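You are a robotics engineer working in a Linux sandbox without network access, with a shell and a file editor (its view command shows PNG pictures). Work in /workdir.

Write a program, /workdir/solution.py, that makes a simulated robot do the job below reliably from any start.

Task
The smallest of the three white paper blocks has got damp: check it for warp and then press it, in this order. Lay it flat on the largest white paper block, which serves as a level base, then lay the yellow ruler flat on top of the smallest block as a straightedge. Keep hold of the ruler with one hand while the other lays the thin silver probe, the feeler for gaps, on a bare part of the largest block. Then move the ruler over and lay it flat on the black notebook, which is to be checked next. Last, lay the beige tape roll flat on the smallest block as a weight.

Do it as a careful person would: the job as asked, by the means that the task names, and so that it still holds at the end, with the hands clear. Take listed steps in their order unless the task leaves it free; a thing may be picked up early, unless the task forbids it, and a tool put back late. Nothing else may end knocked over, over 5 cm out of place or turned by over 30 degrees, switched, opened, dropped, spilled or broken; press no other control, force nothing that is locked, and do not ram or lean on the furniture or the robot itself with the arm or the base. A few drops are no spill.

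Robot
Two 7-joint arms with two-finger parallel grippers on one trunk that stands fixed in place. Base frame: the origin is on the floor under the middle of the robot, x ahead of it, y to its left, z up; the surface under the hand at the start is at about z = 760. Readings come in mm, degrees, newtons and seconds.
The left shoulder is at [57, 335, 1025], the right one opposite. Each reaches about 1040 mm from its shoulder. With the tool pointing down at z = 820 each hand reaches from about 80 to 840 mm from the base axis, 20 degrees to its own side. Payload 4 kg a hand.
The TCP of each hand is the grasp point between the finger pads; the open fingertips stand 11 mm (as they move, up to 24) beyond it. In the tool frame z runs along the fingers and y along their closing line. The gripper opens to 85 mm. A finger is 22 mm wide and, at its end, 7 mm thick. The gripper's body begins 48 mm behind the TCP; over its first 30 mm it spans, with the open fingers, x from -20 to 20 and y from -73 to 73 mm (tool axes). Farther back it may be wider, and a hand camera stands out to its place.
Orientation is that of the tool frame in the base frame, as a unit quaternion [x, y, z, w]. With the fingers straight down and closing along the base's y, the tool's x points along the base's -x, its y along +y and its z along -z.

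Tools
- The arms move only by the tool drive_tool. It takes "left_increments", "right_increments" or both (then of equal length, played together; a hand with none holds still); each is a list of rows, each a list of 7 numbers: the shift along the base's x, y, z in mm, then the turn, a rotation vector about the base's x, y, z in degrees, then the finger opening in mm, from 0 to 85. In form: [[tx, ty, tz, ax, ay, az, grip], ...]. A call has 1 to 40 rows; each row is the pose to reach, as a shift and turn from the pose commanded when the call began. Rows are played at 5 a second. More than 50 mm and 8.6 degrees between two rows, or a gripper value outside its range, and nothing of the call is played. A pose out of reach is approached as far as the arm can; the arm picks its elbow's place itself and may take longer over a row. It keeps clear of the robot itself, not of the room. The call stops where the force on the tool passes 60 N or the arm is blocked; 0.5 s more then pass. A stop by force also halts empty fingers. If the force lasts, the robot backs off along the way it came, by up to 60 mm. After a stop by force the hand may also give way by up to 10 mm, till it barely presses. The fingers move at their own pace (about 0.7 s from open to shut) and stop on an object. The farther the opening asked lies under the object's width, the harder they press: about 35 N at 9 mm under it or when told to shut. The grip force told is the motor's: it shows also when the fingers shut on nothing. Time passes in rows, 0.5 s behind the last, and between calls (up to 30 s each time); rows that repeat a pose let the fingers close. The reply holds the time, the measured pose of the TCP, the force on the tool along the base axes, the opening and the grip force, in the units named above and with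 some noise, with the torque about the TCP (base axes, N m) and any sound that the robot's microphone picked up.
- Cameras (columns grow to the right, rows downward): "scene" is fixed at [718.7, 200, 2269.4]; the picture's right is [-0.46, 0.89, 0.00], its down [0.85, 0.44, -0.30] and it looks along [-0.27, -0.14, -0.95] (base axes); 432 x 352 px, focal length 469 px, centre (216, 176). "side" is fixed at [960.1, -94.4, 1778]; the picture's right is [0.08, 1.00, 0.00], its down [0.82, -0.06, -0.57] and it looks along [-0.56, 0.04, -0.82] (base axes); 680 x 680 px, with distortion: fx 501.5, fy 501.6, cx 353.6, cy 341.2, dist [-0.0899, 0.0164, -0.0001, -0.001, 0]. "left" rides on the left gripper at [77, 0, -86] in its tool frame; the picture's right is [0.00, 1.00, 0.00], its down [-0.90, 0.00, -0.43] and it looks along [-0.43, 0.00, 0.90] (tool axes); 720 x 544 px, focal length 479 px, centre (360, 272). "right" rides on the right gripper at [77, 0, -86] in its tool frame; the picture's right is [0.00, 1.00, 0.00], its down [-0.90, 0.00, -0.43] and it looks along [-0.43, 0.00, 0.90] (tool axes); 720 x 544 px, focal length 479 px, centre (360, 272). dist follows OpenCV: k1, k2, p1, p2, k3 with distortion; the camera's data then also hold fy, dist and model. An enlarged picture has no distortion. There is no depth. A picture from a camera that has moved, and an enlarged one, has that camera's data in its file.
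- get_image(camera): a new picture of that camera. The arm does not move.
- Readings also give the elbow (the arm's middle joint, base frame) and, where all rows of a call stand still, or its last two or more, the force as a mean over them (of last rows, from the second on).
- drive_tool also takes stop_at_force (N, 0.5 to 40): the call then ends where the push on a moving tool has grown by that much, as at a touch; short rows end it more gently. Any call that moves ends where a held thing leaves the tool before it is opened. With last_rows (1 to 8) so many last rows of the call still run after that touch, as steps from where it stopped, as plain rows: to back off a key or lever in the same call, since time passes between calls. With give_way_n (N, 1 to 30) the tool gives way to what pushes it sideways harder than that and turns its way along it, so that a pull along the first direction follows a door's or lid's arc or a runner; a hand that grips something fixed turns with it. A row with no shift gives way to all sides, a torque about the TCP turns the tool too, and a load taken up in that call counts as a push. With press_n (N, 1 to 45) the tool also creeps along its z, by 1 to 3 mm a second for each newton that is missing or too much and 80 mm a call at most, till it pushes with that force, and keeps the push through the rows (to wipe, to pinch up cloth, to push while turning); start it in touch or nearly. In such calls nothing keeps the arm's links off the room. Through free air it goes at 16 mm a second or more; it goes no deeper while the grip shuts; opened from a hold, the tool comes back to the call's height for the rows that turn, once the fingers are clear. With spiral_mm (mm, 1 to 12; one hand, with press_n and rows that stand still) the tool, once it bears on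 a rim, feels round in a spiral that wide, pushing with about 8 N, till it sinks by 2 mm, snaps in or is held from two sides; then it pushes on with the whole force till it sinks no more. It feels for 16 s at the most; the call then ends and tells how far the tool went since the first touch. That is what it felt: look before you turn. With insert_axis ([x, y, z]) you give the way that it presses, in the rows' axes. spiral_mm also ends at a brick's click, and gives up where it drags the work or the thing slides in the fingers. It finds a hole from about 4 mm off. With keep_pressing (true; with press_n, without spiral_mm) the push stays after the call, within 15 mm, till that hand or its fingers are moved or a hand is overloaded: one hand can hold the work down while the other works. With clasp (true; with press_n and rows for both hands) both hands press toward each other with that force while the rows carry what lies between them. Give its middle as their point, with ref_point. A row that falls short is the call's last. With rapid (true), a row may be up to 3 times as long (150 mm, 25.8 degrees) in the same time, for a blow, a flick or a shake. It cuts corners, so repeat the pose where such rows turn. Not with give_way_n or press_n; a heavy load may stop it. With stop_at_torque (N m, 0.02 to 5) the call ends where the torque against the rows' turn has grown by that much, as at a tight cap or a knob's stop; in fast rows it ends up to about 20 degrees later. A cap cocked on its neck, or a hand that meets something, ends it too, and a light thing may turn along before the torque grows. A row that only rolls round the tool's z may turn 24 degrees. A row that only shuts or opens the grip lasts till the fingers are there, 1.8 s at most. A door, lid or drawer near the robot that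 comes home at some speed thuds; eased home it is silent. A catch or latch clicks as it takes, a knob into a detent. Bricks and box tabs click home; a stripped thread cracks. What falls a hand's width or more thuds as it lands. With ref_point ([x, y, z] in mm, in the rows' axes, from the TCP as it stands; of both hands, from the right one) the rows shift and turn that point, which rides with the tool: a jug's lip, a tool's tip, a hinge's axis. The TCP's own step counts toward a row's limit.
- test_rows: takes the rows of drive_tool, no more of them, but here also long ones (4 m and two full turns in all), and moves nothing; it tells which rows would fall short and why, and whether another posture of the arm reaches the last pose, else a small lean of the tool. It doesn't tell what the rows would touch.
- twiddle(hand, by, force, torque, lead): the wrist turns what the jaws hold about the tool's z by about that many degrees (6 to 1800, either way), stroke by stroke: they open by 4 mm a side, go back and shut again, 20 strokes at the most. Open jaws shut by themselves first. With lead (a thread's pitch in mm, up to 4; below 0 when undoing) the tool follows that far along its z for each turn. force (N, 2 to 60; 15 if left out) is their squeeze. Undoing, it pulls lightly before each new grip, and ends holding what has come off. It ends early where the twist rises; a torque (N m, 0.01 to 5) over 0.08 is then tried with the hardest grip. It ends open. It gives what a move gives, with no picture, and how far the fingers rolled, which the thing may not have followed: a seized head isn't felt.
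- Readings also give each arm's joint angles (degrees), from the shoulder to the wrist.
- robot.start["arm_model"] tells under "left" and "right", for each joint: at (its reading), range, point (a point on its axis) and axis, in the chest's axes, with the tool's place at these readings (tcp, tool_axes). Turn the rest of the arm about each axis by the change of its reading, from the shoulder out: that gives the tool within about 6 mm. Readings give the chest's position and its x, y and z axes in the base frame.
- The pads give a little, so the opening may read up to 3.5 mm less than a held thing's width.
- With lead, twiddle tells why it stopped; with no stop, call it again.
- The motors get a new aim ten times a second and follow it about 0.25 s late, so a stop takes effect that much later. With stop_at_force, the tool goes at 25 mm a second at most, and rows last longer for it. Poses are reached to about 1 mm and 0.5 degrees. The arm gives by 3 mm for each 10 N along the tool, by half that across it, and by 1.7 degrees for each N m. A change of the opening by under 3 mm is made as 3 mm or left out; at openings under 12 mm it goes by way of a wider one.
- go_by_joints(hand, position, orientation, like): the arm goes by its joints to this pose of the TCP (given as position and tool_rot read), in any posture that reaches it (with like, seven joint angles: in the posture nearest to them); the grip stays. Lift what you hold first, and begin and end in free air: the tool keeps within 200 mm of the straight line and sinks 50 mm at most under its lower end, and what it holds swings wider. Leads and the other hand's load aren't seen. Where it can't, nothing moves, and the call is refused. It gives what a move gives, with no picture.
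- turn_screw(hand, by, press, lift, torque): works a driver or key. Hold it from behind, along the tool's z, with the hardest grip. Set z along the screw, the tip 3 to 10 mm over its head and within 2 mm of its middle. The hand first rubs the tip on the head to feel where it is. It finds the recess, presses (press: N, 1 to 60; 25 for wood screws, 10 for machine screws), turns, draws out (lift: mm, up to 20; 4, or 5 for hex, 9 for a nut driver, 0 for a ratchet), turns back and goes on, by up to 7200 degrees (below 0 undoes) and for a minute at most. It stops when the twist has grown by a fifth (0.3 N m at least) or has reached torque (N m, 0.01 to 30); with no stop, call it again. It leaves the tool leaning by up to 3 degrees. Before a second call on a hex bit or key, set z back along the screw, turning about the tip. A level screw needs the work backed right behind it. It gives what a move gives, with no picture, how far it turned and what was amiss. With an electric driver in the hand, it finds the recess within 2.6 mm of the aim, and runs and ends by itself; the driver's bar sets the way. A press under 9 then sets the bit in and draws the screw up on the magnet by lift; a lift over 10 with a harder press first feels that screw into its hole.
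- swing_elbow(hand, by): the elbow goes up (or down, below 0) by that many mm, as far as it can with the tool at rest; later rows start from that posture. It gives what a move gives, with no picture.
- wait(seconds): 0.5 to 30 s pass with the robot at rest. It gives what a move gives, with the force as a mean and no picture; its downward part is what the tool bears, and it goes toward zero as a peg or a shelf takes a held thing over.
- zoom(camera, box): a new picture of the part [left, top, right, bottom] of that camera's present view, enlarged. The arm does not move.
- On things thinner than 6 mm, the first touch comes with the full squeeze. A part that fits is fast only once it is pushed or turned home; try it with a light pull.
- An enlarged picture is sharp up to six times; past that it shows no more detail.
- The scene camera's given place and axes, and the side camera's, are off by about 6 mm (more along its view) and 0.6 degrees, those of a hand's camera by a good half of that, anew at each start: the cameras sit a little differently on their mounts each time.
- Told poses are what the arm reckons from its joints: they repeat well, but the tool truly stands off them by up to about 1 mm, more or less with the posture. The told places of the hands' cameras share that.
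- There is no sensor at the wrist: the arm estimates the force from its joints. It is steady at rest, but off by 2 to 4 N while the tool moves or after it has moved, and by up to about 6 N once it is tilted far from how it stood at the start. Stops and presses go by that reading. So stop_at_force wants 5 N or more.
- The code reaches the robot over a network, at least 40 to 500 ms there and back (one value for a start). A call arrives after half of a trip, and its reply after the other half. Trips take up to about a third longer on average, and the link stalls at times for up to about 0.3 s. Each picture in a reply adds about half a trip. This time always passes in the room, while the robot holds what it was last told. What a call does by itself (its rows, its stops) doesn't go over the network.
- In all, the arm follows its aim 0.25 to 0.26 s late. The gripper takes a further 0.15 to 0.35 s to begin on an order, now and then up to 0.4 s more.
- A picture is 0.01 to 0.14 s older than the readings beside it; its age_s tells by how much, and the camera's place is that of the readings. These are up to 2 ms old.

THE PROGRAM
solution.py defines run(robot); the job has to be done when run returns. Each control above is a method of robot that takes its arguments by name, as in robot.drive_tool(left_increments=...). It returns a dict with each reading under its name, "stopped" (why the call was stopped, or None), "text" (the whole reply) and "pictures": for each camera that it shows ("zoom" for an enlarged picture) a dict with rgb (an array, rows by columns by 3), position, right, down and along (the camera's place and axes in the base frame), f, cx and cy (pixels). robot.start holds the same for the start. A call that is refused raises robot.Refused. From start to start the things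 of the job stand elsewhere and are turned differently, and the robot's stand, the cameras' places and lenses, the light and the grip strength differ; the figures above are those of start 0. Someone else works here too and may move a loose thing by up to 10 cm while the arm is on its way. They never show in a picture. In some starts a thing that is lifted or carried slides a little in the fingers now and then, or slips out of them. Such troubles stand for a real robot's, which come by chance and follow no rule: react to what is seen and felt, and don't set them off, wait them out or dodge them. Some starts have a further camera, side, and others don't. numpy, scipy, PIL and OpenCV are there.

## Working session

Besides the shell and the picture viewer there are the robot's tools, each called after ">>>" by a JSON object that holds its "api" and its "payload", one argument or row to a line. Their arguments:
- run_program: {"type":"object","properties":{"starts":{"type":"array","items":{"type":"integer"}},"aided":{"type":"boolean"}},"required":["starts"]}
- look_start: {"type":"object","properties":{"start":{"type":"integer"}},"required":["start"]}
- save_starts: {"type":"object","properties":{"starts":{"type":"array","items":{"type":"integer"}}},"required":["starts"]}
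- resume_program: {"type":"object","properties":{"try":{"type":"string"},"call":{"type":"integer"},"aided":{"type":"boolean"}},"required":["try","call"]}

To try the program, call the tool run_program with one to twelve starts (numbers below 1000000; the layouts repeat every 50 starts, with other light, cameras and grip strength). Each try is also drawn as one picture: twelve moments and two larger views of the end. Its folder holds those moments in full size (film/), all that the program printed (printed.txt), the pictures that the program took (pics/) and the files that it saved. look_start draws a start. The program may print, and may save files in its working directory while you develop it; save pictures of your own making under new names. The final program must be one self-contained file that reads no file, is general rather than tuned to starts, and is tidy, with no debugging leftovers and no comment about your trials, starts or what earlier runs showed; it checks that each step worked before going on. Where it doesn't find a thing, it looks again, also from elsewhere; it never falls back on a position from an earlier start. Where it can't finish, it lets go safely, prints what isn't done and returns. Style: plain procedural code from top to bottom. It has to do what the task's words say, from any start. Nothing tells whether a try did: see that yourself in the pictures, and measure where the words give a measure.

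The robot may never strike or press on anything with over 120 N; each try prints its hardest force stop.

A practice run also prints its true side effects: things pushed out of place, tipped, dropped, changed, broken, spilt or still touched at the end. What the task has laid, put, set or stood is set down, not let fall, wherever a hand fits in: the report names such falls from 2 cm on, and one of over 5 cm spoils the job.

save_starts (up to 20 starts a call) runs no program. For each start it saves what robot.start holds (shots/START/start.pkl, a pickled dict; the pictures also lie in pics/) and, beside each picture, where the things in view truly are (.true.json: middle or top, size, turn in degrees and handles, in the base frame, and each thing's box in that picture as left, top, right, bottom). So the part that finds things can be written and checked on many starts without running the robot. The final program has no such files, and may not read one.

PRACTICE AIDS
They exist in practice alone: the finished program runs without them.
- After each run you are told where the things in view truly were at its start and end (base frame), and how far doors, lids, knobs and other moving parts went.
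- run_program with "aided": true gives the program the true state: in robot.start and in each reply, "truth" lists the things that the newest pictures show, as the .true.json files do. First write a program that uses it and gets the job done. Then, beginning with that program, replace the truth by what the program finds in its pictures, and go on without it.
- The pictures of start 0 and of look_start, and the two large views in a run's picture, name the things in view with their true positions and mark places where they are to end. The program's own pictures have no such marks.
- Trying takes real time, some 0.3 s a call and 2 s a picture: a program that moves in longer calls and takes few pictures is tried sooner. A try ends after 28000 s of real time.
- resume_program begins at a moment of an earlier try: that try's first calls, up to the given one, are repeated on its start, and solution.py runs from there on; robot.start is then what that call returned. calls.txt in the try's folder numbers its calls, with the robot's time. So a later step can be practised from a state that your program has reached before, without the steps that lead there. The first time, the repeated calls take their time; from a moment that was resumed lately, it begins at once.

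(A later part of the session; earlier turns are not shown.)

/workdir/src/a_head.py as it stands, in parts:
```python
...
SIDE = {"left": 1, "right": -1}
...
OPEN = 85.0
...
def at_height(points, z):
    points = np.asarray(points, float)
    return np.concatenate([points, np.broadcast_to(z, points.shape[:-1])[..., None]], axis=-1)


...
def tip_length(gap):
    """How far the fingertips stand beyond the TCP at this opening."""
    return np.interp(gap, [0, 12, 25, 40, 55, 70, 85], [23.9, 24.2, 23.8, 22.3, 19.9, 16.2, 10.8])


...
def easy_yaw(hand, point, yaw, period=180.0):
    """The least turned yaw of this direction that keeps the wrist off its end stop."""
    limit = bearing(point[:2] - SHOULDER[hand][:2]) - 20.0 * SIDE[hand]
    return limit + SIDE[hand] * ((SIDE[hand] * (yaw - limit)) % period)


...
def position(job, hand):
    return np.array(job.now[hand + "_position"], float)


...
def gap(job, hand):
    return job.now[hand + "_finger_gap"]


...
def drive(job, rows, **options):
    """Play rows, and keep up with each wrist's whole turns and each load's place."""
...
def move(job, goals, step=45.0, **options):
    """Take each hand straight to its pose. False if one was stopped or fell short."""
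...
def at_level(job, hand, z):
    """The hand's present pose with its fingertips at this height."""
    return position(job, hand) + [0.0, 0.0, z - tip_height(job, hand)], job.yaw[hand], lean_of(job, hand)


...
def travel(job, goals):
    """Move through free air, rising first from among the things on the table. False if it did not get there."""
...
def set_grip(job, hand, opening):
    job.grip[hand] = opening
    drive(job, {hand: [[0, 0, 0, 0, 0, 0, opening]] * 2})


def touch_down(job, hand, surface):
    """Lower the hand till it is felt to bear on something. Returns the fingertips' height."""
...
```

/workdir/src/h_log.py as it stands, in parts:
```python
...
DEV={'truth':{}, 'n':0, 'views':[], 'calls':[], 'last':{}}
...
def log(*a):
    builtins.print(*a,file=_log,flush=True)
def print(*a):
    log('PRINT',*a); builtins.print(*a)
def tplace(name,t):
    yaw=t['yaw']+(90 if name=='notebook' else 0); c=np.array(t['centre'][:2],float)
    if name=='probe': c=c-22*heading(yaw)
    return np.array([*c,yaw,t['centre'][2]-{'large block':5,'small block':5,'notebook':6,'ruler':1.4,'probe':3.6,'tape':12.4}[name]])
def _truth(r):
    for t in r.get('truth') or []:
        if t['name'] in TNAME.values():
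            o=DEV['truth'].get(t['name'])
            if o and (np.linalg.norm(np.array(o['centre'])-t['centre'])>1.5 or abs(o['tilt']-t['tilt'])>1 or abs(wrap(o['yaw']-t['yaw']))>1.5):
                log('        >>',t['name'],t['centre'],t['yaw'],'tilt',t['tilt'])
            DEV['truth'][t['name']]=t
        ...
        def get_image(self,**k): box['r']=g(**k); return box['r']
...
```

```bash
cd /workdir && for s in 54 57; do echo == $s; grep -v ">>" runs/011_start$s/log.txt | grep -E "confirm|recognise|grip |PRINT|->" | head -22 | cut -c1-200; done; echo; for s in 50 51 52 53 55; do echo == $s; grep -B7 -A3 "ruler is not in" runs/011_start$s/log.txt | grep -v "view\|confirm"| cut -c1-170; done
```

```text
== 54
   recognise large block True [528.1, 49.9, 90.0, 760.0] ERR [-1.9, -0.1, 0.0, 0.0] cpu 2.2 seen 1.00 agree 0.95 worst 0.86 pin 1 at [528.0, 50.0, 90.0, 760.0]
   recognise small block True [507.5, -184.7, 14.0, 760.0] ERR [-0.5, 0.3, 0.0, 0.0] cpu 1.2 seen 1.00 agree 0.96 worst 0.80 pin 1 at [507.0, -185.0, 14.0, 760.0]
   recognise notebook True [490.8, 371.2, 90.0, 760.0] ERR [0.8, 1.2, 0.0, 0.0] cpu 1.7 seen 1.00 agree 0.99 worst 0.98 pin 1 at [491.0, 371.0, 90.0, 760.0]
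   recognise ruler True [609.5, 350.5, 89.9, 760.0] ERR [-0.5, 0.5, -0.1, 0.4] cpu 2.0 seen 1.00 agree 0.98 worst 0.59 pin 1 at [610.0, 350.0, 90.0, 760.0]
   recognise probe True [651.0, -217.4, 279.0, 760.0] ERR [0.4, -0.1, -0.0, -0.4] cpu 4.6 seen 1.00 agree 0.94 worst 0.87 pin 0 at [651.0, -217.0, 279.0, 760.0]
   recognise tape True [521.5, -463.6, 0.0, 760.0] ERR [0.5, 0.4, 0.0, 0.4] cpu 0.6 seen 1.00 agree 0.97 worst 0.95 pin 1 at [522.0, -464.0, 0.0, 760.0]
   grip small block mid [-0.  0.] turn 90.0 open None free 26.0
   confirm small block True [508.2, -186.4, 13.7, 760.0] ERR [0.2, -1.4, -0.3, 0.0] cpu 0.1 seen 0.84 agree 0.84 worst 0.58 pin 1 at [508.0, -186.0, 14.0, 760.0]
   confirm small block False [508.2, -186.4, 13.7, 760.0] ERR [0.2, -1.4, -0.3, 0.0] cpu 0.1 seen 0.39 agree 0.73 worst 0.56 pin 1 at [509.0, -186.0, 14.0, 760.0]
  -> try_clasp False
   confirm large block True [528.7, 49.0, 90.2, 760.0] ERR [-1.3, -1.0, 0.2, 0.0] cpu 0.0 seen 0.81 agree 1.00 worst 1.00 pin 1 at [529.0, 49.0, 90.0, 760.0]
   confirm small block True [507.9, -184.4, 14.1, 760.0] ERR [-0.1, 0.6, 0.1, 0.0] cpu 0.0 seen 1.00 agree 1.00 worst 1.00 pin 1 at [508.0, -184.0, 14.0, 760.0]
   grip small block mid [-0.  0.] turn 90.0 open None free 24.0
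   confirm small block True [508.5, -186.4, 13.7, 760.0] ERR [0.5, -1.4, -0.3, 0.0] cpu 0.1 seen 0.80 agree 0.82 worst 0.56 pin 1 at [509.0, -186.0, 14.0, 760.0]
   confirm small block False [508.5, -186.4, 13.7, 760.0] ERR [0.5, -1.4, -0.3, 0.0] cpu 0.1 seen 0.39 agree 0.75 worst 0.59 pin 1 at [509.0, -186.0, 14.0, 760.0]
  -> try_clasp False
   confirm large block True [529.3, 49.3, 90.1, 760.0] ERR [-0.7, -0.7, 0.1, 0.0] cpu 0.0 seen 0.81 agree 1.00 worst 1.00 pin 1 at [529.0, 49.0, 90.0, 760.0]
   confirm small block True [508.3, -184.7, 14.1, 760.0] ERR [0.3, 0.3, 0.1, 0.0] cpu 0.0 seen 1.00 agree 1.00 worst 1.00 pin 1 at [508.0, -185.0, 14.0, 760.0]
   grip small block mid [-0.  0.] turn 90.0 open None free 25.0
   confirm small block False [508.3, -184.7, 14.1, 760.0] ERR [0.3, 0.3, 0.1, 0.0] cpu 0.1 seen 0.84 agree 0.79 worst 0.54 pin 1 at [508.0, -186.0, 14.0, 760.0]
  -> try_clasp False
   confirm large block True [529.2, 49.0, 90.2, 760.0] ERR [-0.8, -1.0, 0.2, 0.0] cpu 0.0 seen 0.81 agree 1.00 worst 1.00 pin 1 at [529.0, 49.0, 90.0, 760.0]
== 57
   recognise large block True [410.6, 17.0, 170.6, 760.0] ERR [0.6, -0.0, -0.4, 0.0] cpu 2.1 seen 1.00 agree 1.00 worst 1.00 pin 1 at [411.0, 17.0, 171.0, 760.0]
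   recognise small block True [405.1, -248.9, 76.3, 760.0] ERR [0.1, -0.9, 0.3, 0.0] cpu 1.2 seen 1.00 agree 1.00 worst 1.00 pin 1 at [405.0, -249.0, 76.0, 760.0]
   recognise notebook True [368.8, 364.2, 83.2, 760.0] ERR [3.8, 1.2, 0.2, 0.0] cpu 1.7 seen 0.89 agree 0.99 worst 0.97 pin 1 at [369.0, 364.0, 83.0, 760.0]
   recognise ruler True [525.0, 390.1, 82.5, 760.0] ERR [2.0, 1.1, -0.5, 0.4] cpu 1.9 seen 1.00 agree 0.97 worst 0.63 pin 1 at [525.0, 390.0, 82.0, 760.0]
   recognise probe True [511.1, -179.5, 269.8, 760.0] ERR [1.1, -1.5, -0.2, -0.4] cpu 4.6 seen 1.00 agree 0.92 worst 0.85 pin 0 at [511.0, -179.0, 270.0, 760.0]
   recognise tape True [369.2, -429.7, 0.0, 760.0] ERR [0.2, -1.7, 0.0, 0.4] cpu 0.6 seen 0.96 agree 0.94 worst 0.78 pin 1 at [369.0, -430.0, 0.0, 760.0]
   grip small block mid [0. 0.] turn 0.0 open None free 27.4
   confirm small block False [405.1, -248.9, 76.3, 760.0] ERR [0.1, -0.9, 0.3, 0.0] cpu 0.1 seen 1.00 agree 0.79 worst 0.68 pin 1 at [406.0, -249.0, 77.0, 760.0]
  -> try_clasp False
   confirm large block True [411.0, 17.7, 170.7, 760.0] ERR [1.0, 0.7, -0.3, 0.0] cpu 0.0 seen 0.84 agree 1.00 worst 1.00 pin 1 at [411.0, 18.0, 171.0, 760.0]
   confirm small block True [405.6, -247.9, 76.3, 760.0] ERR [0.6, 0.1, 0.3, 0.0] cpu 0.0 seen 0.99 agree 1.00 worst 1.00 pin 1 at [406.0, -248.0, 76.0, 760.0]
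   grip small block mid [0. 0.] turn 0.0 open None free 28.4
   confirm small block False [405.6, -247.9, 76.3, 760.0] ERR [0.6, 0.1, 0.3, 0.0] cpu 0.1 seen 1.00 agree 0.71 worst 0.52 pin 1 at [405.0, -249.0, 76.0, 760.0]
  -> try_clasp False
   confirm large block True [410.9, 17.6, 170.6, 760.0] ERR [0.9, 0.6, -0.4, 0.0] cpu 0.0 seen 0.84 agree 1.00 worst 1.00 pin 1 at [411.0, 18.0, 171.0, 760.0]
   confirm small block True [405.5, -248.1, 76.3, 760.0] ERR [0.5, -0.1, 0.3, 0.0] cpu 0.0 seen 1.00 agree 1.00 worst 1.00 pin 1 at [405.0, -248.0, 76.0, 760.0]
   grip small block mid [0. 0.] turn 0.0 open None free 28.4
   confirm small block False [405.5, -248.1, 76.3, 760.0] ERR [0.5, -0.1, 0.3, 0.0] cpu 0.1 seen 1.00 agree 0.72 worst 0.54 pin 1 at [405.0, -249.0, 76.0, 760.0]
  -> try_clasp False
   confirm large block True [411.3, 17.3, 170.7, 760.0] ERR [1.3, 0.3, -0.3, 0.0] cpu 0.0 seen 0.84 agree 1.00 worst 1.00 pin 1 at [411.0, 17.0, 171.0, 760.0]
   confirm small block True [406.1, -248.6, 76.3, 760.0] ERR [1.1, -0.6, 0.3, 0.0] cpu 0.0 seen 1.00 agree 1.00 worst 1.00 pin 1 at [406.0, -249.0, 76.0, 760.0]
   grip small block mid [0. 0.] turn 0.0 open None free 27.8

== 50
    60 t110.7 set_grip |l [510.6, 350.2, 783.4] y90 F[-2.0, 2.7, 0.3] g34.0 j66 
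    61 t112.4 try_pinch |l [510.3, 349.7, 817.5] y90 F[-2.5, 0.8, -3.8] g34.0 j68 
        >> ruler [510.0, 349.0, 796.0] -90.0 tilt 0
  -> try_pinch True
lay_on left small block
    62 t113.7 lay_on |l [502.4, 265.9, 817.8] y89 F[-0.4, 1.2, 1.3] g22.4 j58 stopped in row 4 (left hand): the held thing left the tool
        >> ruler [507.0, 311.0, 761.0] -91.0 tilt 0
PRINT The ruler is not in the left hand.
  -> lay_on False
    63 t115.3 park |r [498.4, -400.4, 819.6] y-20 F[-0.2, -1.1, 1.6] g5.9 j130 
pick_up left ruler
--
    96 t165.7 park |r [439.5, -459.2, 980.1] y-45 F[0.0, -0.8, 2.0] g18.1 j136 
move_onto left ruler notebook
lay_on left notebook
    97 t166.8 lay_on |l [477.0, -27.5, 819.1] y84 F[-0.6, 0.4, -0.9] g34.0 j36 
        >> ruler [477.0, -27.0, 797.0] -96.0 tilt 0
    98 t169.5 lay_on |l [430.7, 220.2, 819.4] y88 F[-2.1, 0.6, -0.5] g21.6 j51 stopped in row 11 (left hand): the held thing left the tool
        >> ruler [426.0, 183.0, 772.0] -92.0 tilt 4
PRINT The ruler is not in the left hand.
  -> lay_on False
locate left notebook ruler
    99 t172.3 locate |l [370.1, 348.1, 1053.5] y14 F[-0.5, 0.6, -0.2] g85.3 j159 
== 51
    58 t109.7 set_grip |l [561.8, 373.0, 783.3] y90 F[0.1, -0.8, 3.0] g34.1 j72 
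    59 t111.3 try_pinch |l [561.4, 372.7, 818.0] y90 F[0.3, -0.2, -1.3] g34.1 j72 
        >> ruler [561.0, 350.0, 796.0] -90.0 tilt 0
  -> try_pinch True
lay_on left small block
    60 t115.0 lay_on |l [493.0, 32.7, 818.0] y-14 F[0.2, -0.6, 0.2] g21.6 j124 stopped in row 15 (left hand): the held thing left the tool
        >> ruler [472.0, 44.0, 781.0] 167.0 tilt 0
PRINT The ruler is not in the left hand.
  -> lay_on False
    61 t115.9 park |r [379.7, -399.4, 819.8] y-87 F[-0.6, 0.0, 0.0] g6.4 j73 
pick_up left ruler
--
    70 t125.3 lay_on |l [471.4, 40.2, 819.0] y-14 F[0.5, -0.1, -0.2] g34.1 j122 
        >> ruler [473.0, 40.0, 797.0] 166.0 tilt 1
    72 t126.3 lay_on |l [473.1, 32.8, 819.2] y-14 F[0.8, 0.3, -0.5] g26.4 j122 
        >> ruler [475.0, 32.0, 781.0] 166.0 tilt 0
    73 t126.8 touch_down |l [473.1, 33.1, 819.2] y-14 F[0.8, 0.4, -0.3] g21.6 j122 stopped in row 1 (left hand): the held thing left the tool
PRINT The ruler is not in the left hand.
  -> lay_on False
    74 t127.6 park |r [379.6, -399.3, 819.7] y-87 F[-0.3, 0.1, 0.2] g6.4 j73 
pick_up left ruler
--
    102 t159.4 park |r [440.7, -460.3, 979.6] y-45 F[0.2, 0.4, -0.1] g18.0 j128 
move_onto left ruler notebook
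lay_on left notebook
    103 t160.4 lay_on |l [475.5, 28.5, 818.8] y-14 F[0.9, -0.2, -0.9] g34.1 j123 
        >> ruler [479.0, 28.0, 797.0] 165.0 tilt 0
    104 t161.9 lay_on |l [465.0, 129.8, 818.8] y16 F[0.5, -0.5, -0.7] g22.0 j102 stopped in row 5 (left hand): the held thing left the tool
        >> ruler [474.0, 87.0, 779.0] -175.0 tilt 16
PRINT The ruler is not in the left hand.
  -> lay_on False
locate left notebook ruler
    105 t164.0 locate |l [413.1, 269.1, 1054.1] y0 F[-0.5, -0.7, -0.4] g85.1 j148 
== 52
    79 t146.5 park |r [439.9, -460.0, 979.8] y-45 F[-1.5, 1.9, 0.8] g18.0 j128 
move_onto left ruler notebook
lay_on left notebook
    80 t148.4 lay_on |l [470.1, 137.2, 818.2] y84 F[0.9, 0.9, 0.0] g34.0 j44 
        >> ruler [471.0, 142.0, 797.0] -96.0 tilt 0
    81 t149.6 lay_on |l [456.1, 196.7, 817.9] y84 F[0.8, 0.8, 0.1] g22.4 j49 stopped in row 3 (left hand): the held thing left the tool
        >> ruler [463.0, 168.0, 781.0] -102.0 tilt 0
PRINT The ruler is not in the left hand.
  -> lay_on False
locate left notebook ruler
    82 t152.5 locate |l [391.7, 317.6, 1054.3] y8 F[1.7, -0.4, 0.7] g85.2 j148 
== 53
    71 t139.2 park |r [439.5, -458.9, 980.1] y-45 F[1.7, 0.9, 0.3] g18.0 j140 
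move_onto left ruler notebook
lay_on left notebook
    72 t140.3 lay_on |l [479.3, 141.5, 819.0] y65 F[-0.9, -0.2, -0.7] g34.0 j64 
        >> ruler [479.0, 141.0, 797.0] -115.0 tilt 0
    73 t142.6 lay_on |l [480.5, 326.0, 818.9] y108 F[-0.7, -1.2, -0.8] g22.0 j52 stopped in row 8 (left hand): the held thing left the tool
        >> ruler [469.0, 291.0, 774.0] -77.0 tilt 5
PRINT The ruler is not in the left hand.
  -> lay_on False
locate left notebook ruler
    74 t145.7 locate |l [449.5, 466.9, 1054.5] y29 F[0.9, -2.0, -1.1] g85.2 j153 
== 55
    64 t115.9 park |r [439.9, -459.2, 979.7] y-45 F[-0.7, 1.0, -0.2] g18.0 j122 
move_onto left ruler notebook
lay_on left notebook
    65 t117.1 lay_on |l [531.5, 87.0, 819.1] y89 F[0.2, -0.4, -1.6] g34.0 j41 
        >> ruler [532.0, 91.0, 797.0] -91.0 tilt 0
    66 t120.1 lay_on |l [424.7, 351.4, 819.4] y89 F[-0.1, -0.4, -0.1] g21.5 j64 stopped in row 12 (left hand): the held thing left the tool
        >> ruler [434.0, 333.0, 774.0] -91.0 tilt 0
PRINT The ruler is not in the left hand.
  -> lay_on False
locate left notebook ruler
    67 t123.6 locate |l [389.7, 343.6, 1053.8] y13 F[1.0, -1.0, -0.3] g85.2 j150 
```

```bash
cd /workdir && cat > slide.py <<'E'
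import re,glob,sys,numpy as np
for d in sorted(glob.glob('runs/'+sys.argv[1])):
    L=open(d+'/log.txt').read().splitlines(); tcp={}; out={'masking tape':[], 'stirring probe':[], 'ruler':[],'postcard block':[]}
    for l in L:
        for h,v in re.findall(r'\|([lr]) \[([^\]]*)\]',l): tcp[h]=np.array([float(x) for x in v.split(',')])
        m=re.match(r'\s+>> (.*?) \[(.*)\] (\S+) tilt (\S+)',l)
        if m and m.group(1) in out:
            c=np.array([float(x) for x in m.group(2).split(',')]); n=m.group(1); h='l' if n=='ruler' else 'r'
            if c[2]>(799 if 'tape' in n else 792): out[n].append(f"{c[2]-tcp[h][2]:.0f}"+(f"/{m.group(4)}" if m.group(4)!='0' else ''))
    print(d[5:],'drops',sum('ruler is not in' in l for l in L),sum('probe is not in' in l for l in L),'| tape',' '.join(out['masking tape'][:6]),'| probe',' '.join(out['stirring probe'][:7]),'| ruler',' '.join(out['ruler'][:8]),'| blk',' '.join(out['postcard block'][:5]))
E
python3 slide.py '01[01]*'; cat src/x_exp.py
```

```text
010_start10 drops 0 0 | tape -16 -17 -16 | probe -22/1 -22 -22/10 | ruler -22 -21 -22 -22 | blk -23/1 -20/2 -20/2
010_start12 drops 1 0 | tape -16 -20 -20 -20/1 -20 -21/1 | probe -21/4 -21/4 -20/8 | ruler -22 -23 -22 -22/1 -22/1 -22/1 | blk -26/4 -22/1 -22/1
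010_start2 drops 0 0 | tape -16 -16 | probe -21/1 -22 -22/5 -22/10 | ruler -22 -22 -22 -21 -22 | blk -25/2 -19/2 -18/2
010_start20 drops 0 0 | tape -16 -15 -16 | probe -21/2 -20/2 -21/9 | ruler -22 -22 -22 -22 -22 | blk -25/2 -20/1
010_start25 drops 1 1 | tape -15 -15/1 -15 | probe -21 4/30 4/30 4/40 4/40 4/40 | ruler -22 -22 -22/1 -21 -22 -22 | blk -23/2 -22/1 -23/1
010_start27 drops 1 0 | tape -15 -15 | probe -20/1 -20 -20/5 -20/10 | ruler -22 -22 -22 -22 | blk 
010_start3 drops 0 0 | tape -16 -16 | probe -21/2 -20/2 -20/7 -21/12 | ruler -22 -22 -22 -22 -22 | blk -25/3 -18/4 -17/5
010_start8 drops 1 0 | tape -16 -16 | probe -20 -21 -20/10 | ruler -22 -22 -22 -22/1 -10/1 -13/1 -12/1 | blk -27/3 -23/1 -23/1
011_start50 drops 2 0 | tape -15 -16 -15 | probe -21 -21 -20/10 | ruler -22 -22 -22 -22 -22 -12/4 -12/4 -12/3 | blk -23/1 -21/2 -22/1 -20/2 -19/3
011_start51 drops 3 0 | tape  | probe -20/1 -20/2 -20/11 | ruler -22 -22/1 -22/1 -22/1 -21/1 -23/1 -22 | blk -26/4 -19/4 -19/4 -21/2 -20/4
011_start52 drops 1 0 | tape -15/1 -15 -15 | probe -20/2 -20/2 -21/6 -21/11 | ruler -22 -21 -22 -21 -22 -22 | blk -20/3
011_start53 drops 1 0 | tape -16/1 -15 -16 | probe -21/1 -20/1 -22/3 -22/5 -22/5 | ruler -21 -21 -22 -22 -18/5 -17/5 | blk -25/4
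011_start54 drops 0 0 | tape  | probe  | ruler  | blk 
011_start55 drops 1 0 | tape -16 -16 -16 | probe -21/1 -21/1 -20/5 -20/10 | ruler -22 -21/1 -22 -22 -21/1 -22 -21 | blk -26/5 -20/2
011_start56 drops 0 0 | tape -16/1 -16 -16/1 | probe -21/1 -20/1 -21/9 -20/9 | ruler -21 -21 -22 -22 -22 | blk -23/1 -22 -22
011_start57 drops 0 0 | tape  | probe  | ruler  | blk 
def run(robot):
    job = SimpleNamespace(robot=robot, now=robot.start, places={}, clasping=False,
        taken=np.ones(grid(MAP_BOX, 1.0).shape[:2], bool), mat=None,
        mount={hand: np.zeros(6) for hand in SIDE}, grip=dict.fromkeys(SIDE, OPEN),
        yaw=dict.fromkeys(SIDE, 0.0), lean=dict.fromkeys(SIDE, 0.0), held=dict.fromkeys(SIDE), hang={}, offset={})
    _truth(robot.start)
    h='right'
    print(job.now['right_joint angles'])
    r=robot.go_by_joints(hand=h,position=[380,-150,1130],orientation=attitude(10).as_quat().tolist(),like=[-10,25,-45,85,20,80,145])
    job.now=r; job.yaw[h]=10
    print(r['text'][:700])
    def tr():
        _truth(robot.get_image(camera=h)); return DEV['truth']['stirring probe']
    pl=tplace('probe',DEV['truth']['stirring probe']); home=pl.copy()
    for lv,ask,lean in [(-1,0,10),(-1,0,15),(-1,0,20),(-1,3,10),(-1,3,15),(-1,3,20),(-1.5,0,0),(0,0,10),(0,3,10),(-1,0,10)]:
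        job.grip[h]=18
        yaw=easy_yaw(h,pl,pl[2])
        travel(job,{h:(at_height(pl[:2],850),yaw,0)})
        t0=tr(); pl=tplace('probe',t0); yaw=easy_yaw(h,pl,pl[2])
        travel(job,{h:(at_height(pl[:2],810),yaw,0)})
        s=touch_down(job,h,pl[:2],yaw,760)
        level=s+lv
        for _ in range(3):
            rise = level + tip_length(6) - position(job, h)[2]
            if abs(rise) < 0.3: break
            drive(job, {h: [[0, 0, rise, 0, 0, 0, job.grip[h]]]})
        z0=position(job,h)[2]
        set_grip(job,h,ask)
        g1,z1,f1,gf=gap(job,h),position(job,h)[2],job.now['right_contact_force'][2],job.now['right_grip_force']
        job.held[h]='probe'
        move(job,{h:at_level(job,h,796)},step=8); g2=gap(job,h); t2=tr(); tip2=tip_height(job,h)
        for d in ((-60,80),(0,0)):
            move(job,{h:(at_height(home[:2]+d,position(job,h)[2]),yaw+(30 if d[0] else 0),0 if d[0] else lean)},step=25)
        robot.wait(seconds=5)
        g3=gap(job,h); t3=tr()
        s2=touch_down(job,h,home[:2],yaw,760,lean); t4=tr()
        set_grip(job,h,18); job.held[h]=None; robot.wait(seconds=1); t5=tr()
        move(job,{h:at_level(job,h,800)},step=15); t6=tr()
        print(f'lv {lv} ask {ask} lean {lean} tilt {t0["tilt"]}: z {z0}->{z1} gap {g1} gf {gf} | up gap {g2} z {t2["centre"][2]} | after {g3} z {t3["centre"][2]} | down {s2:.1f} {t4["centre"]} {t5["centre"]} {t6["centre"]}')
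        pl=tplace('probe',t6)
```

```bash
cd /workdir && cat > src/x_exp.py <<'E'
def run(robot):
    job = SimpleNamespace(robot=robot, now=robot.start, places={}, seat={}, 
        mount={hand: np.zeros(6) for hand in SIDE}, grip=dict.fromkeys(SIDE, OPEN),
        yaw=dict.fromkeys(SIDE, 0.0), held=dict.fromkeys(SIDE))
    _truth(robot.start)
    h='left'
    def tr():
        _truth(robot.get_image(camera=h)); return DEV['truth']['ruler']
    pl=tplace('ruler',DEV['truth']['ruler']); home=pl.copy(); yaw0=easy_yaw(h,pl,pl[2])
    for lv,ask,lean in [(-1,22,0),(-1,31,0),(-3,22,0),(-3,31,0),(-1,22,1.5),(-1,22,-1.5),(-6,22,0),(-6,31,0),(-1,0,0),(-3,28,0)]:
        job.grip[h]=44
        yaw=easy_yaw(h,pl,pl[2])
        travel(job,{h:(at_height(pl[:2],900),yaw,0)})
        t0=tr(); pl=tplace('ruler',t0); yaw=easy_yaw(h,pl,pl[2])
        if t0['tilt']>1 or pl[3]>761.5: print('not flat'); break
        travel(job,{h:(at_height(pl[:2],800),yaw,lean)})
        s=touch_down(job,h,760)
        drive(job, {h: [[0, 0, s+lv + tip_length(34) - position(job, h)[2], 0, 0, 0, job.grip[h]]]})
        set_grip(job,h,ask)
        g1,z1,f1,gf=gap(job,h),position(job,h)[2],job.now['left_contact_force'][2],job.now['left_grip_force']
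        move(job,{h:at_level(job,h,775)},step=8); z=position(job,h)[2]; t1=job.now['time']; n=0
        for n in range(12):
            d=(25,0) if n%2 else (-15,20)
            if not move(job,{h:(at_height(home[:2]+d,z),yaw0+(0 if n%2 else 8),lean)},step=25) or gap(job,h)<33: break
        ok=gap(job,h)>33
        print(f'lv {lv} ask {ask} lean {lean}: surf {s:.1f} z {z1} Fz {f1} gap {g1} gf {gf} -> {"HELD" if ok else "lost"} {job.now["time"]-t1:.0f}s')
        if ok: move(job,{h:(at_height(home[:2],z),yaw0,0)},step=25); touch_down(job,h,760)
        set_grip(job,h,44); move(job,{h:at_level(job,h,800)},step=15); pl=tplace('ruler',tr())
E
cat > buildx.sh <<'E'
#!/bin/bash
cd /workdir/src; cat a_head.py b_sight.py c_find.py d_look.py e_job.py h_log.py x_exp.py > ../solution.py; python3 -m py_compile ../solution.py
E
chmod +x buildx.sh; ./buildx.sh
```

```text
(no output)
```

>>> {"api": "run_program", "payload": {
  "starts": [3,53,103],
  "aided": true
}}

```text
start 3: the program ran to its end; ended at 233 s after 214 calls; force stops 0; side effects: none; picture: runs/012_start3/film.png
truly, at the start (base frame, mm): postcard block middle [575.0, -175.0, 765.0], turned -170.0 degrees; large paper block middle [523.0, 128.0, 765.0], turned 155.0 degrees; ruler middle [527.0, 438.0, 761.0], turned -142.0 degrees; stirring probe middle [643.0, -356.0, 764.0], turned 89.0 degrees; notebook middle [481.0, 647.0, 766.0], turned -87.0 degrees; masking tape middle [496.0, -342.0, 772.0], turned -32.0 degrees; quinacridone gold half pan middle [748.0, 260.0, 765.0], turned 12.0 degrees; quinacridone burnt orange half pan middle [764.0, 275.0, 765.0], turned -56.0 degrees; arylide yellow deep half pan middle [767.0, 316.0, 765.0], turned 4.0 degrees; naphthol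 red half pan middle [758.0, 230.0, 765.0], turned -92.0 degrees; quinacridone red half pan middle [767.0, 249.0, 765.0], turned -98.0 degrees; alizarin crimson half pan middle [758.0, 209.0, 765.0], turned -91.0 degrees; ultramarine blue half pan middle [757.0, 182.0, 765.0], turned -84.0 degrees; french ultramarine half pan middle [753.0, 158.0, 765.0], turned -84.0 degrees; quinacridone gold tube middle [734.0, 106.0, 766.0], turned 3.0 degrees; sap green half pan middle [755.0, 138.0, 765.0], turned -92.0 degrees
truly, at the end (base frame, mm): postcard block middle [575.0, -175.0, 765.0], turned -170.0 degrees; large paper block middle [523.0, 128.0, 765.0], turned 155.0 degrees; ruler middle [526.0, 437.0, 761.0], turned -142.0 degrees; stirring probe middle [643.0, -356.0, 764.0], turned 89.0 degrees; notebook middle [481.0, 647.0, 766.0], turned -87.0 degrees; masking tape middle [496.0, -342.0, 772.0], turned -32.0 degrees; watercolor block middle [751.0, 499.0, 765.0], turned -88.0 degrees; arylide yellow deep half pan middle [767.0, 316.0, 765.0], turned 4.0 degrees; quinacridone gold half pan middle [748.0, 260.0, 765.0], turned 12.0 degrees; sponge middle [715.0, 655.0, 776.0]; quinacridone burnt orange half pan middle [764.0, 275.0, 765.0], turned -56.0 degrees; quinacridone red half pan middle [767.0, 249.0, 765.0], turned -98.0 degrees; naphthol red half pan middle [758.0, 230.0, 765.0], turned -92.0 degrees; round brush middle [843.0, 501.0, 764.0], turned 91.0 degrees; arylide yellow deep tube middle [824.0, 313.0, 768.0], turned -105.0 degrees; alizarin crimson half pan middle [758.0, 209.0, 765.0], turned -91.0 degrees
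lv -1 ask 22 lean 0: surf 760.3 z 783.2 Fz 2.1 gap 34.0 gf 29.0 -> HELD 13s
lv -1 ask 31 lean 0: surf 760.5 z 783.2 Fz 3.0 gap 34.0 gf 19.2 -> HELD 12s
lv -3 ask 22 lean 0: surf 760.4 z 783.2 Fz 7.1 gap 34.0 gf 28.9 -> HELD 13s
lv -3 ask 31 lean 0: surf 760.2 z 783.3 Fz 6.1 gap 34.0 gf 15.5 -> HELD 12s
lv -1 ask 22 lean 1.5: surf 761.1 z 786.3 Fz 7.0 gap 22.3 gf 0.2 -> lost 1s
lv -1 ask 22 lean -1.5: surf 760.8 z 786.1 Fz 7.4 gap 22.3 gf 0.3 -> lost 1s
lv -6 ask 22 lean 0: surf 760.3 z 783.2 Fz 9.3 gap 34.0 gf 27.5 -> HELD 12s
lv -6 ask 31 lean 0: surf 760.3 z 783.3 Fz 11.3 gap 34.0 gf 18.4 -> HELD 12s
lv -1 ask 0 lean 0: surf 760.3 z 783.1 Fz 4.4 gap 34.0 gf 29.1 -> HELD 12s
lv -3 ask 28 lean 0: surf 760.2 z 783.2 Fz 5.8 gap 34.0 gf 16.9 -> HELD 12s

start 53: the program ran to its end; ended at 255 s after 204 calls; force stops 0; side effects: none; picture: runs/012_start53/film.png
truly, at the start (base frame, mm): postcard block middle [575.0, -175.0, 765.0], turned -170.0 degrees; large paper block middle [523.0, 128.0, 765.0], turned 155.0 degrees; ruler middle [527.0, 438.0, 761.0], turned -142.0 degrees; stirring probe middle [643.0, -356.0, 764.0], turned 89.0 degrees; notebook middle [481.0, 647.0, 766.0], turned -87.0 degrees; masking tape middle [496.0, -342.0, 772.0], turned -32.0 degrees; burnt sienna tube middle [728.0, -188.0, 768.0], turned -94.0 degrees; palette tin middle [730.0, -70.0, 767.0], turned -90.0 degrees; cerulean blue tube middle [734.0, -225.0, 768.0], turned -87.0 degrees; burnt sienna tube cap middle [765.0, -190.0, 770.0], turned -94.0 degrees; fine marker middle [734.0, -297.0, 765.0], turned -96.0 degrees; cerulean blue tube cap middle [771.0, -223.0, 770.0], turned -87.0 degrees; quinacridone gold tube middle [734.0, 106.0, 766.0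], turned 3.0 degrees; quinacridone gold half pan middle [748.0, 260.0, 765.0], turned 12.0 degrees; alizarin crimson half pan middle [758.0, 209.0, 765.0], turned -91.0 degrees; naphthol red half pan middle [758.0, 230.0, 765.0], turned -92.0 degrees
truly, at the end (base frame, mm): postcard block middle [575.0, -175.0, 765.0], turned -170.0 degrees; large paper block middle [523.0, 128.0, 765.0], turned 155.0 degrees; ruler middle [526.0, 438.0, 761.0], turned -142.0 degrees; stirring probe middle [643.0, -356.0, 764.0], turned 89.0 degrees; notebook middle [481.0, 647.0, 766.0], turned -87.0 degrees; masking tape middle [496.0, -342.0, 772.0], turned -32.0 degrees; watercolor block middle [751.0, 499.0, 765.0], turned -88.0 degrees; arylide yellow deep half pan middle [767.0, 316.0, 765.0], turned 4.0 degrees; quinacridone gold half pan middle [748.0, 260.0, 765.0], turned 12.0 degrees; sponge middle [715.0, 655.0, 776.0]; quinacridone burnt orange half pan middle [764.0, 275.0, 765.0], turned -56.0 degrees; burnt sienna tube middle [728.0, -188.0, 768.0], turned -94.0 degrees; quinacridone red half pan middle [767.0, 249.0, 765.0], turned -98.0 degrees; naphthol red half pan middle [758.0, 230.0, 765.0], turned -92.0 degrees; palette tin middle [730.0, -70.0, 767.0], turned -90.0 degrees; cerulean blue tube middle [734.0, -225.0, 768.0], turned -87.0 degrees
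lv -1 ask 22 lean 0: surf 759.8 z 783.2 Fz 3.2 gap 34.0 gf 37.4 -> lost 10s
lv -1 ask 31 lean 0: surf 760.2 z 783.1 Fz 2.7 gap 34.0 gf 17.1 -> lost 11s
lv -3 ask 22 lean 0: surf 760.1 z 782.9 Fz 5.6 gap 34.0 gf 37.7 -> HELD 14s
lv -3 ask 31 lean 0: surf 759.9 z 782.8 Fz 5.7 gap 34.0 gf 18.5 -> HELD 14s
lv -1 ask 22 lean 1.5: surf 760.7 z 786.2 Fz 7.7 gap 22.8 gf 0.4 -> lost 1s
lv -1 ask 22 lean -1.5: surf 760.5 z 786.0 Fz 6.5 gap 21.6 gf 0.1 -> lost 1s
lv -6 ask 22 lean 0: surf 760.1 z 782.9 Fz 10.6 gap 34.0 gf 35.7 -> HELD 14s
lv -6 ask 31 lean 0: surf 759.8 z 782.9 Fz 10.4 gap 34.0 gf 17.1 -> HELD 14s
lv -1 ask 0 lean 0: surf 759.9 z 782.9 Fz 2.9 gap 34.0 gf 37.5 -> HELD 15s
lv -3 ask 28 lean 0: surf 760.0 z 783.1 Fz 3.5 gap 34.0 gf 34.5 -> HELD 14s

start 103: the program ran to its end; ended at 226 s after 191 calls; force stops 0; side effects: none; picture: runs/012_start103/film.png
truly, at the start (base frame, mm): postcard block middle [575.0, -175.0, 765.0], turned -170.0 degrees; large paper block middle [523.0, 128.0, 765.0], turned 155.0 degrees; ruler middle [527.0, 438.0, 761.0], turned -142.0 degrees; stirring probe middle [643.0, -356.0, 764.0], turned 89.0 degrees; notebook middle [481.0, 647.0, 766.0], turned -87.0 degrees; masking tape middle [496.0, -342.0, 772.0], turned -32.0 degrees; burnt sienna tube middle [728.0, -188.0, 768.0], turned -94.0 degrees; cerulean blue tube middle [734.0, -225.0, 768.0], turned -87.0 degrees; fine marker middle [734.0, -297.0, 765.0], turned -96.0 degrees; burnt sienna tube cap middle [765.0, -190.0, 770.0], turned -94.0 degrees; palette tin middle [730.0, -70.0, 767.0], turned -90.0 degrees; cerulean blue tube cap middle [771.0, -223.0, 770.0], turned -87.0 degrees; marker cap middle [784.0, -302.0, 765.0], turned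 -96.0 degrees; pencil middle [760.0, -370.0, 764.0], turned 6.0 degrees; quinacridone gold half pan middle [748.0, 260.0, 765.0], turned 12.0 degrees; palette tin lid middle [803.0, -70.0, 766.0], turned to 182.0 degrees (shut 0.0, open 182.0)
truly, at the end (base frame, mm): postcard block middle [575.0, -175.0, 765.0], turned -170.0 degrees; large paper block middle [523.0, 128.0, 765.0], turned 155.0 degrees; ruler middle [528.0, 439.0, 761.0], turned -142.0 degrees; stirring probe middle [643.0, -356.0, 764.0], turned 89.0 degrees; notebook middle [481.0, 647.0, 766.0], turned -87.0 degrees; masking tape middle [496.0, -342.0, 772.0], turned -32.0 degrees; watercolor block middle [751.0, 499.0, 765.0], turned -88.0 degrees; arylide yellow deep half pan middle [767.0, 316.0, 765.0], turned 4.0 degrees; quinacridone gold half pan middle [748.0, 260.0, 765.0], turned 12.0 degrees; sponge middle [715.0, 655.0, 776.0]; quinacridone burnt orange half pan middle [764.0, 275.0, 765.0], turned -56.0 degrees; quinacridone red half pan middle [767.0, 249.0, 765.0], turned -98.0 degrees; naphthol red half pan middle [758.0, 230.0, 765.0], turned -92.0 degrees; round brush middle [843.0, 501.0, 764.0], turned 91.0 degrees; arylide yellow deep tube middle [824.0, 313.0, 768.0], turned -105.0 degrees; alizarin crimson half pan middle [758.0, 209.0, 765.0], turned -91.0 degrees
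truly, parts that move: palette tin lid turns from 0 (shut) to 182 (open) degrees: 182 at the start, 182 to 182 on the way, 182 at the end
lv -1 ask 22 lean 0: surf 760.6 z 783.5 Fz 1.4 gap 34.0 gf 34.3 -> lost 9s
lv -1 ask 31 lean 0: surf 760.4 z 783.4 Fz 3.9 gap 34.0 gf 20.0 -> lost 3s
lv -3 ask 22 lean 0: surf 760.6 z 783.3 Fz 6.2 gap 34.0 gf 34.7 -> lost 13s
lv -3 ask 31 lean 0: surf 760.6 z 783.6 Fz 6.4 gap 34.0 gf 19.1 -> HELD 16s
lv -1 ask 22 lean 1.5: surf 761.0 z 786.5 Fz 6.7 gap 22.6 gf 0.8 -> lost 1s
lv -1 ask 22 lean -1.5: surf 761.2 z 786.3 Fz 6.5 gap 22.6 gf 0.0 -> lost 1s
lv -6 ask 22 lean 0: surf 760.8 z 783.6 Fz 10.8 gap 34.0 gf 34.8 -> lost 13s
lv -6 ask 31 lean 0: surf 760.6 z 783.4 Fz 11.6 gap 34.0 gf 20.6 -> HELD 14s
lv -1 ask 0 lean 0: surf 760.5 z 783.6 Fz 3.8 gap 34.0 gf 34.5 -> HELD 14s
lv -3 ask 28 lean 0: surf 760.5 z 783.5 Fz 6.8 gap 34.0 gf 30.2 -> HELD 16s
```

```bash
cd /workdir && python3 - <<'E'
p='src/x_exp.py'; s=open(p).read()
s=s.replace("for lv,ask,lean in [(-1,22,0),(-1,31,0),(-3,22,0),(-3,31,0),(-1,22,1.5),(-1,22,-1.5),(-6,22,0),(-6,31,0),(-1,0,0),(-3,28,0)]:","lean=0\n    for lv,ask,still in [(-1,22,1),(-1,22,0),(-5,22,0),(-5,31,0),(-5,32.5,0),(-10,31,0),(-5,31,1),(-1,31,0),(-5,0,0)]:")
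s=s.replace("for n in range(12):\n","for n in range(36):\n            if still:\n                job.now=robot.wait(seconds=1)\n                if gap(job,h)<33: break\n                continue\n")
s=s.replace("lean {lean}","still {still}")
open(p,'w').write(s)
E
./buildx.sh
```

```text
(no output)
```

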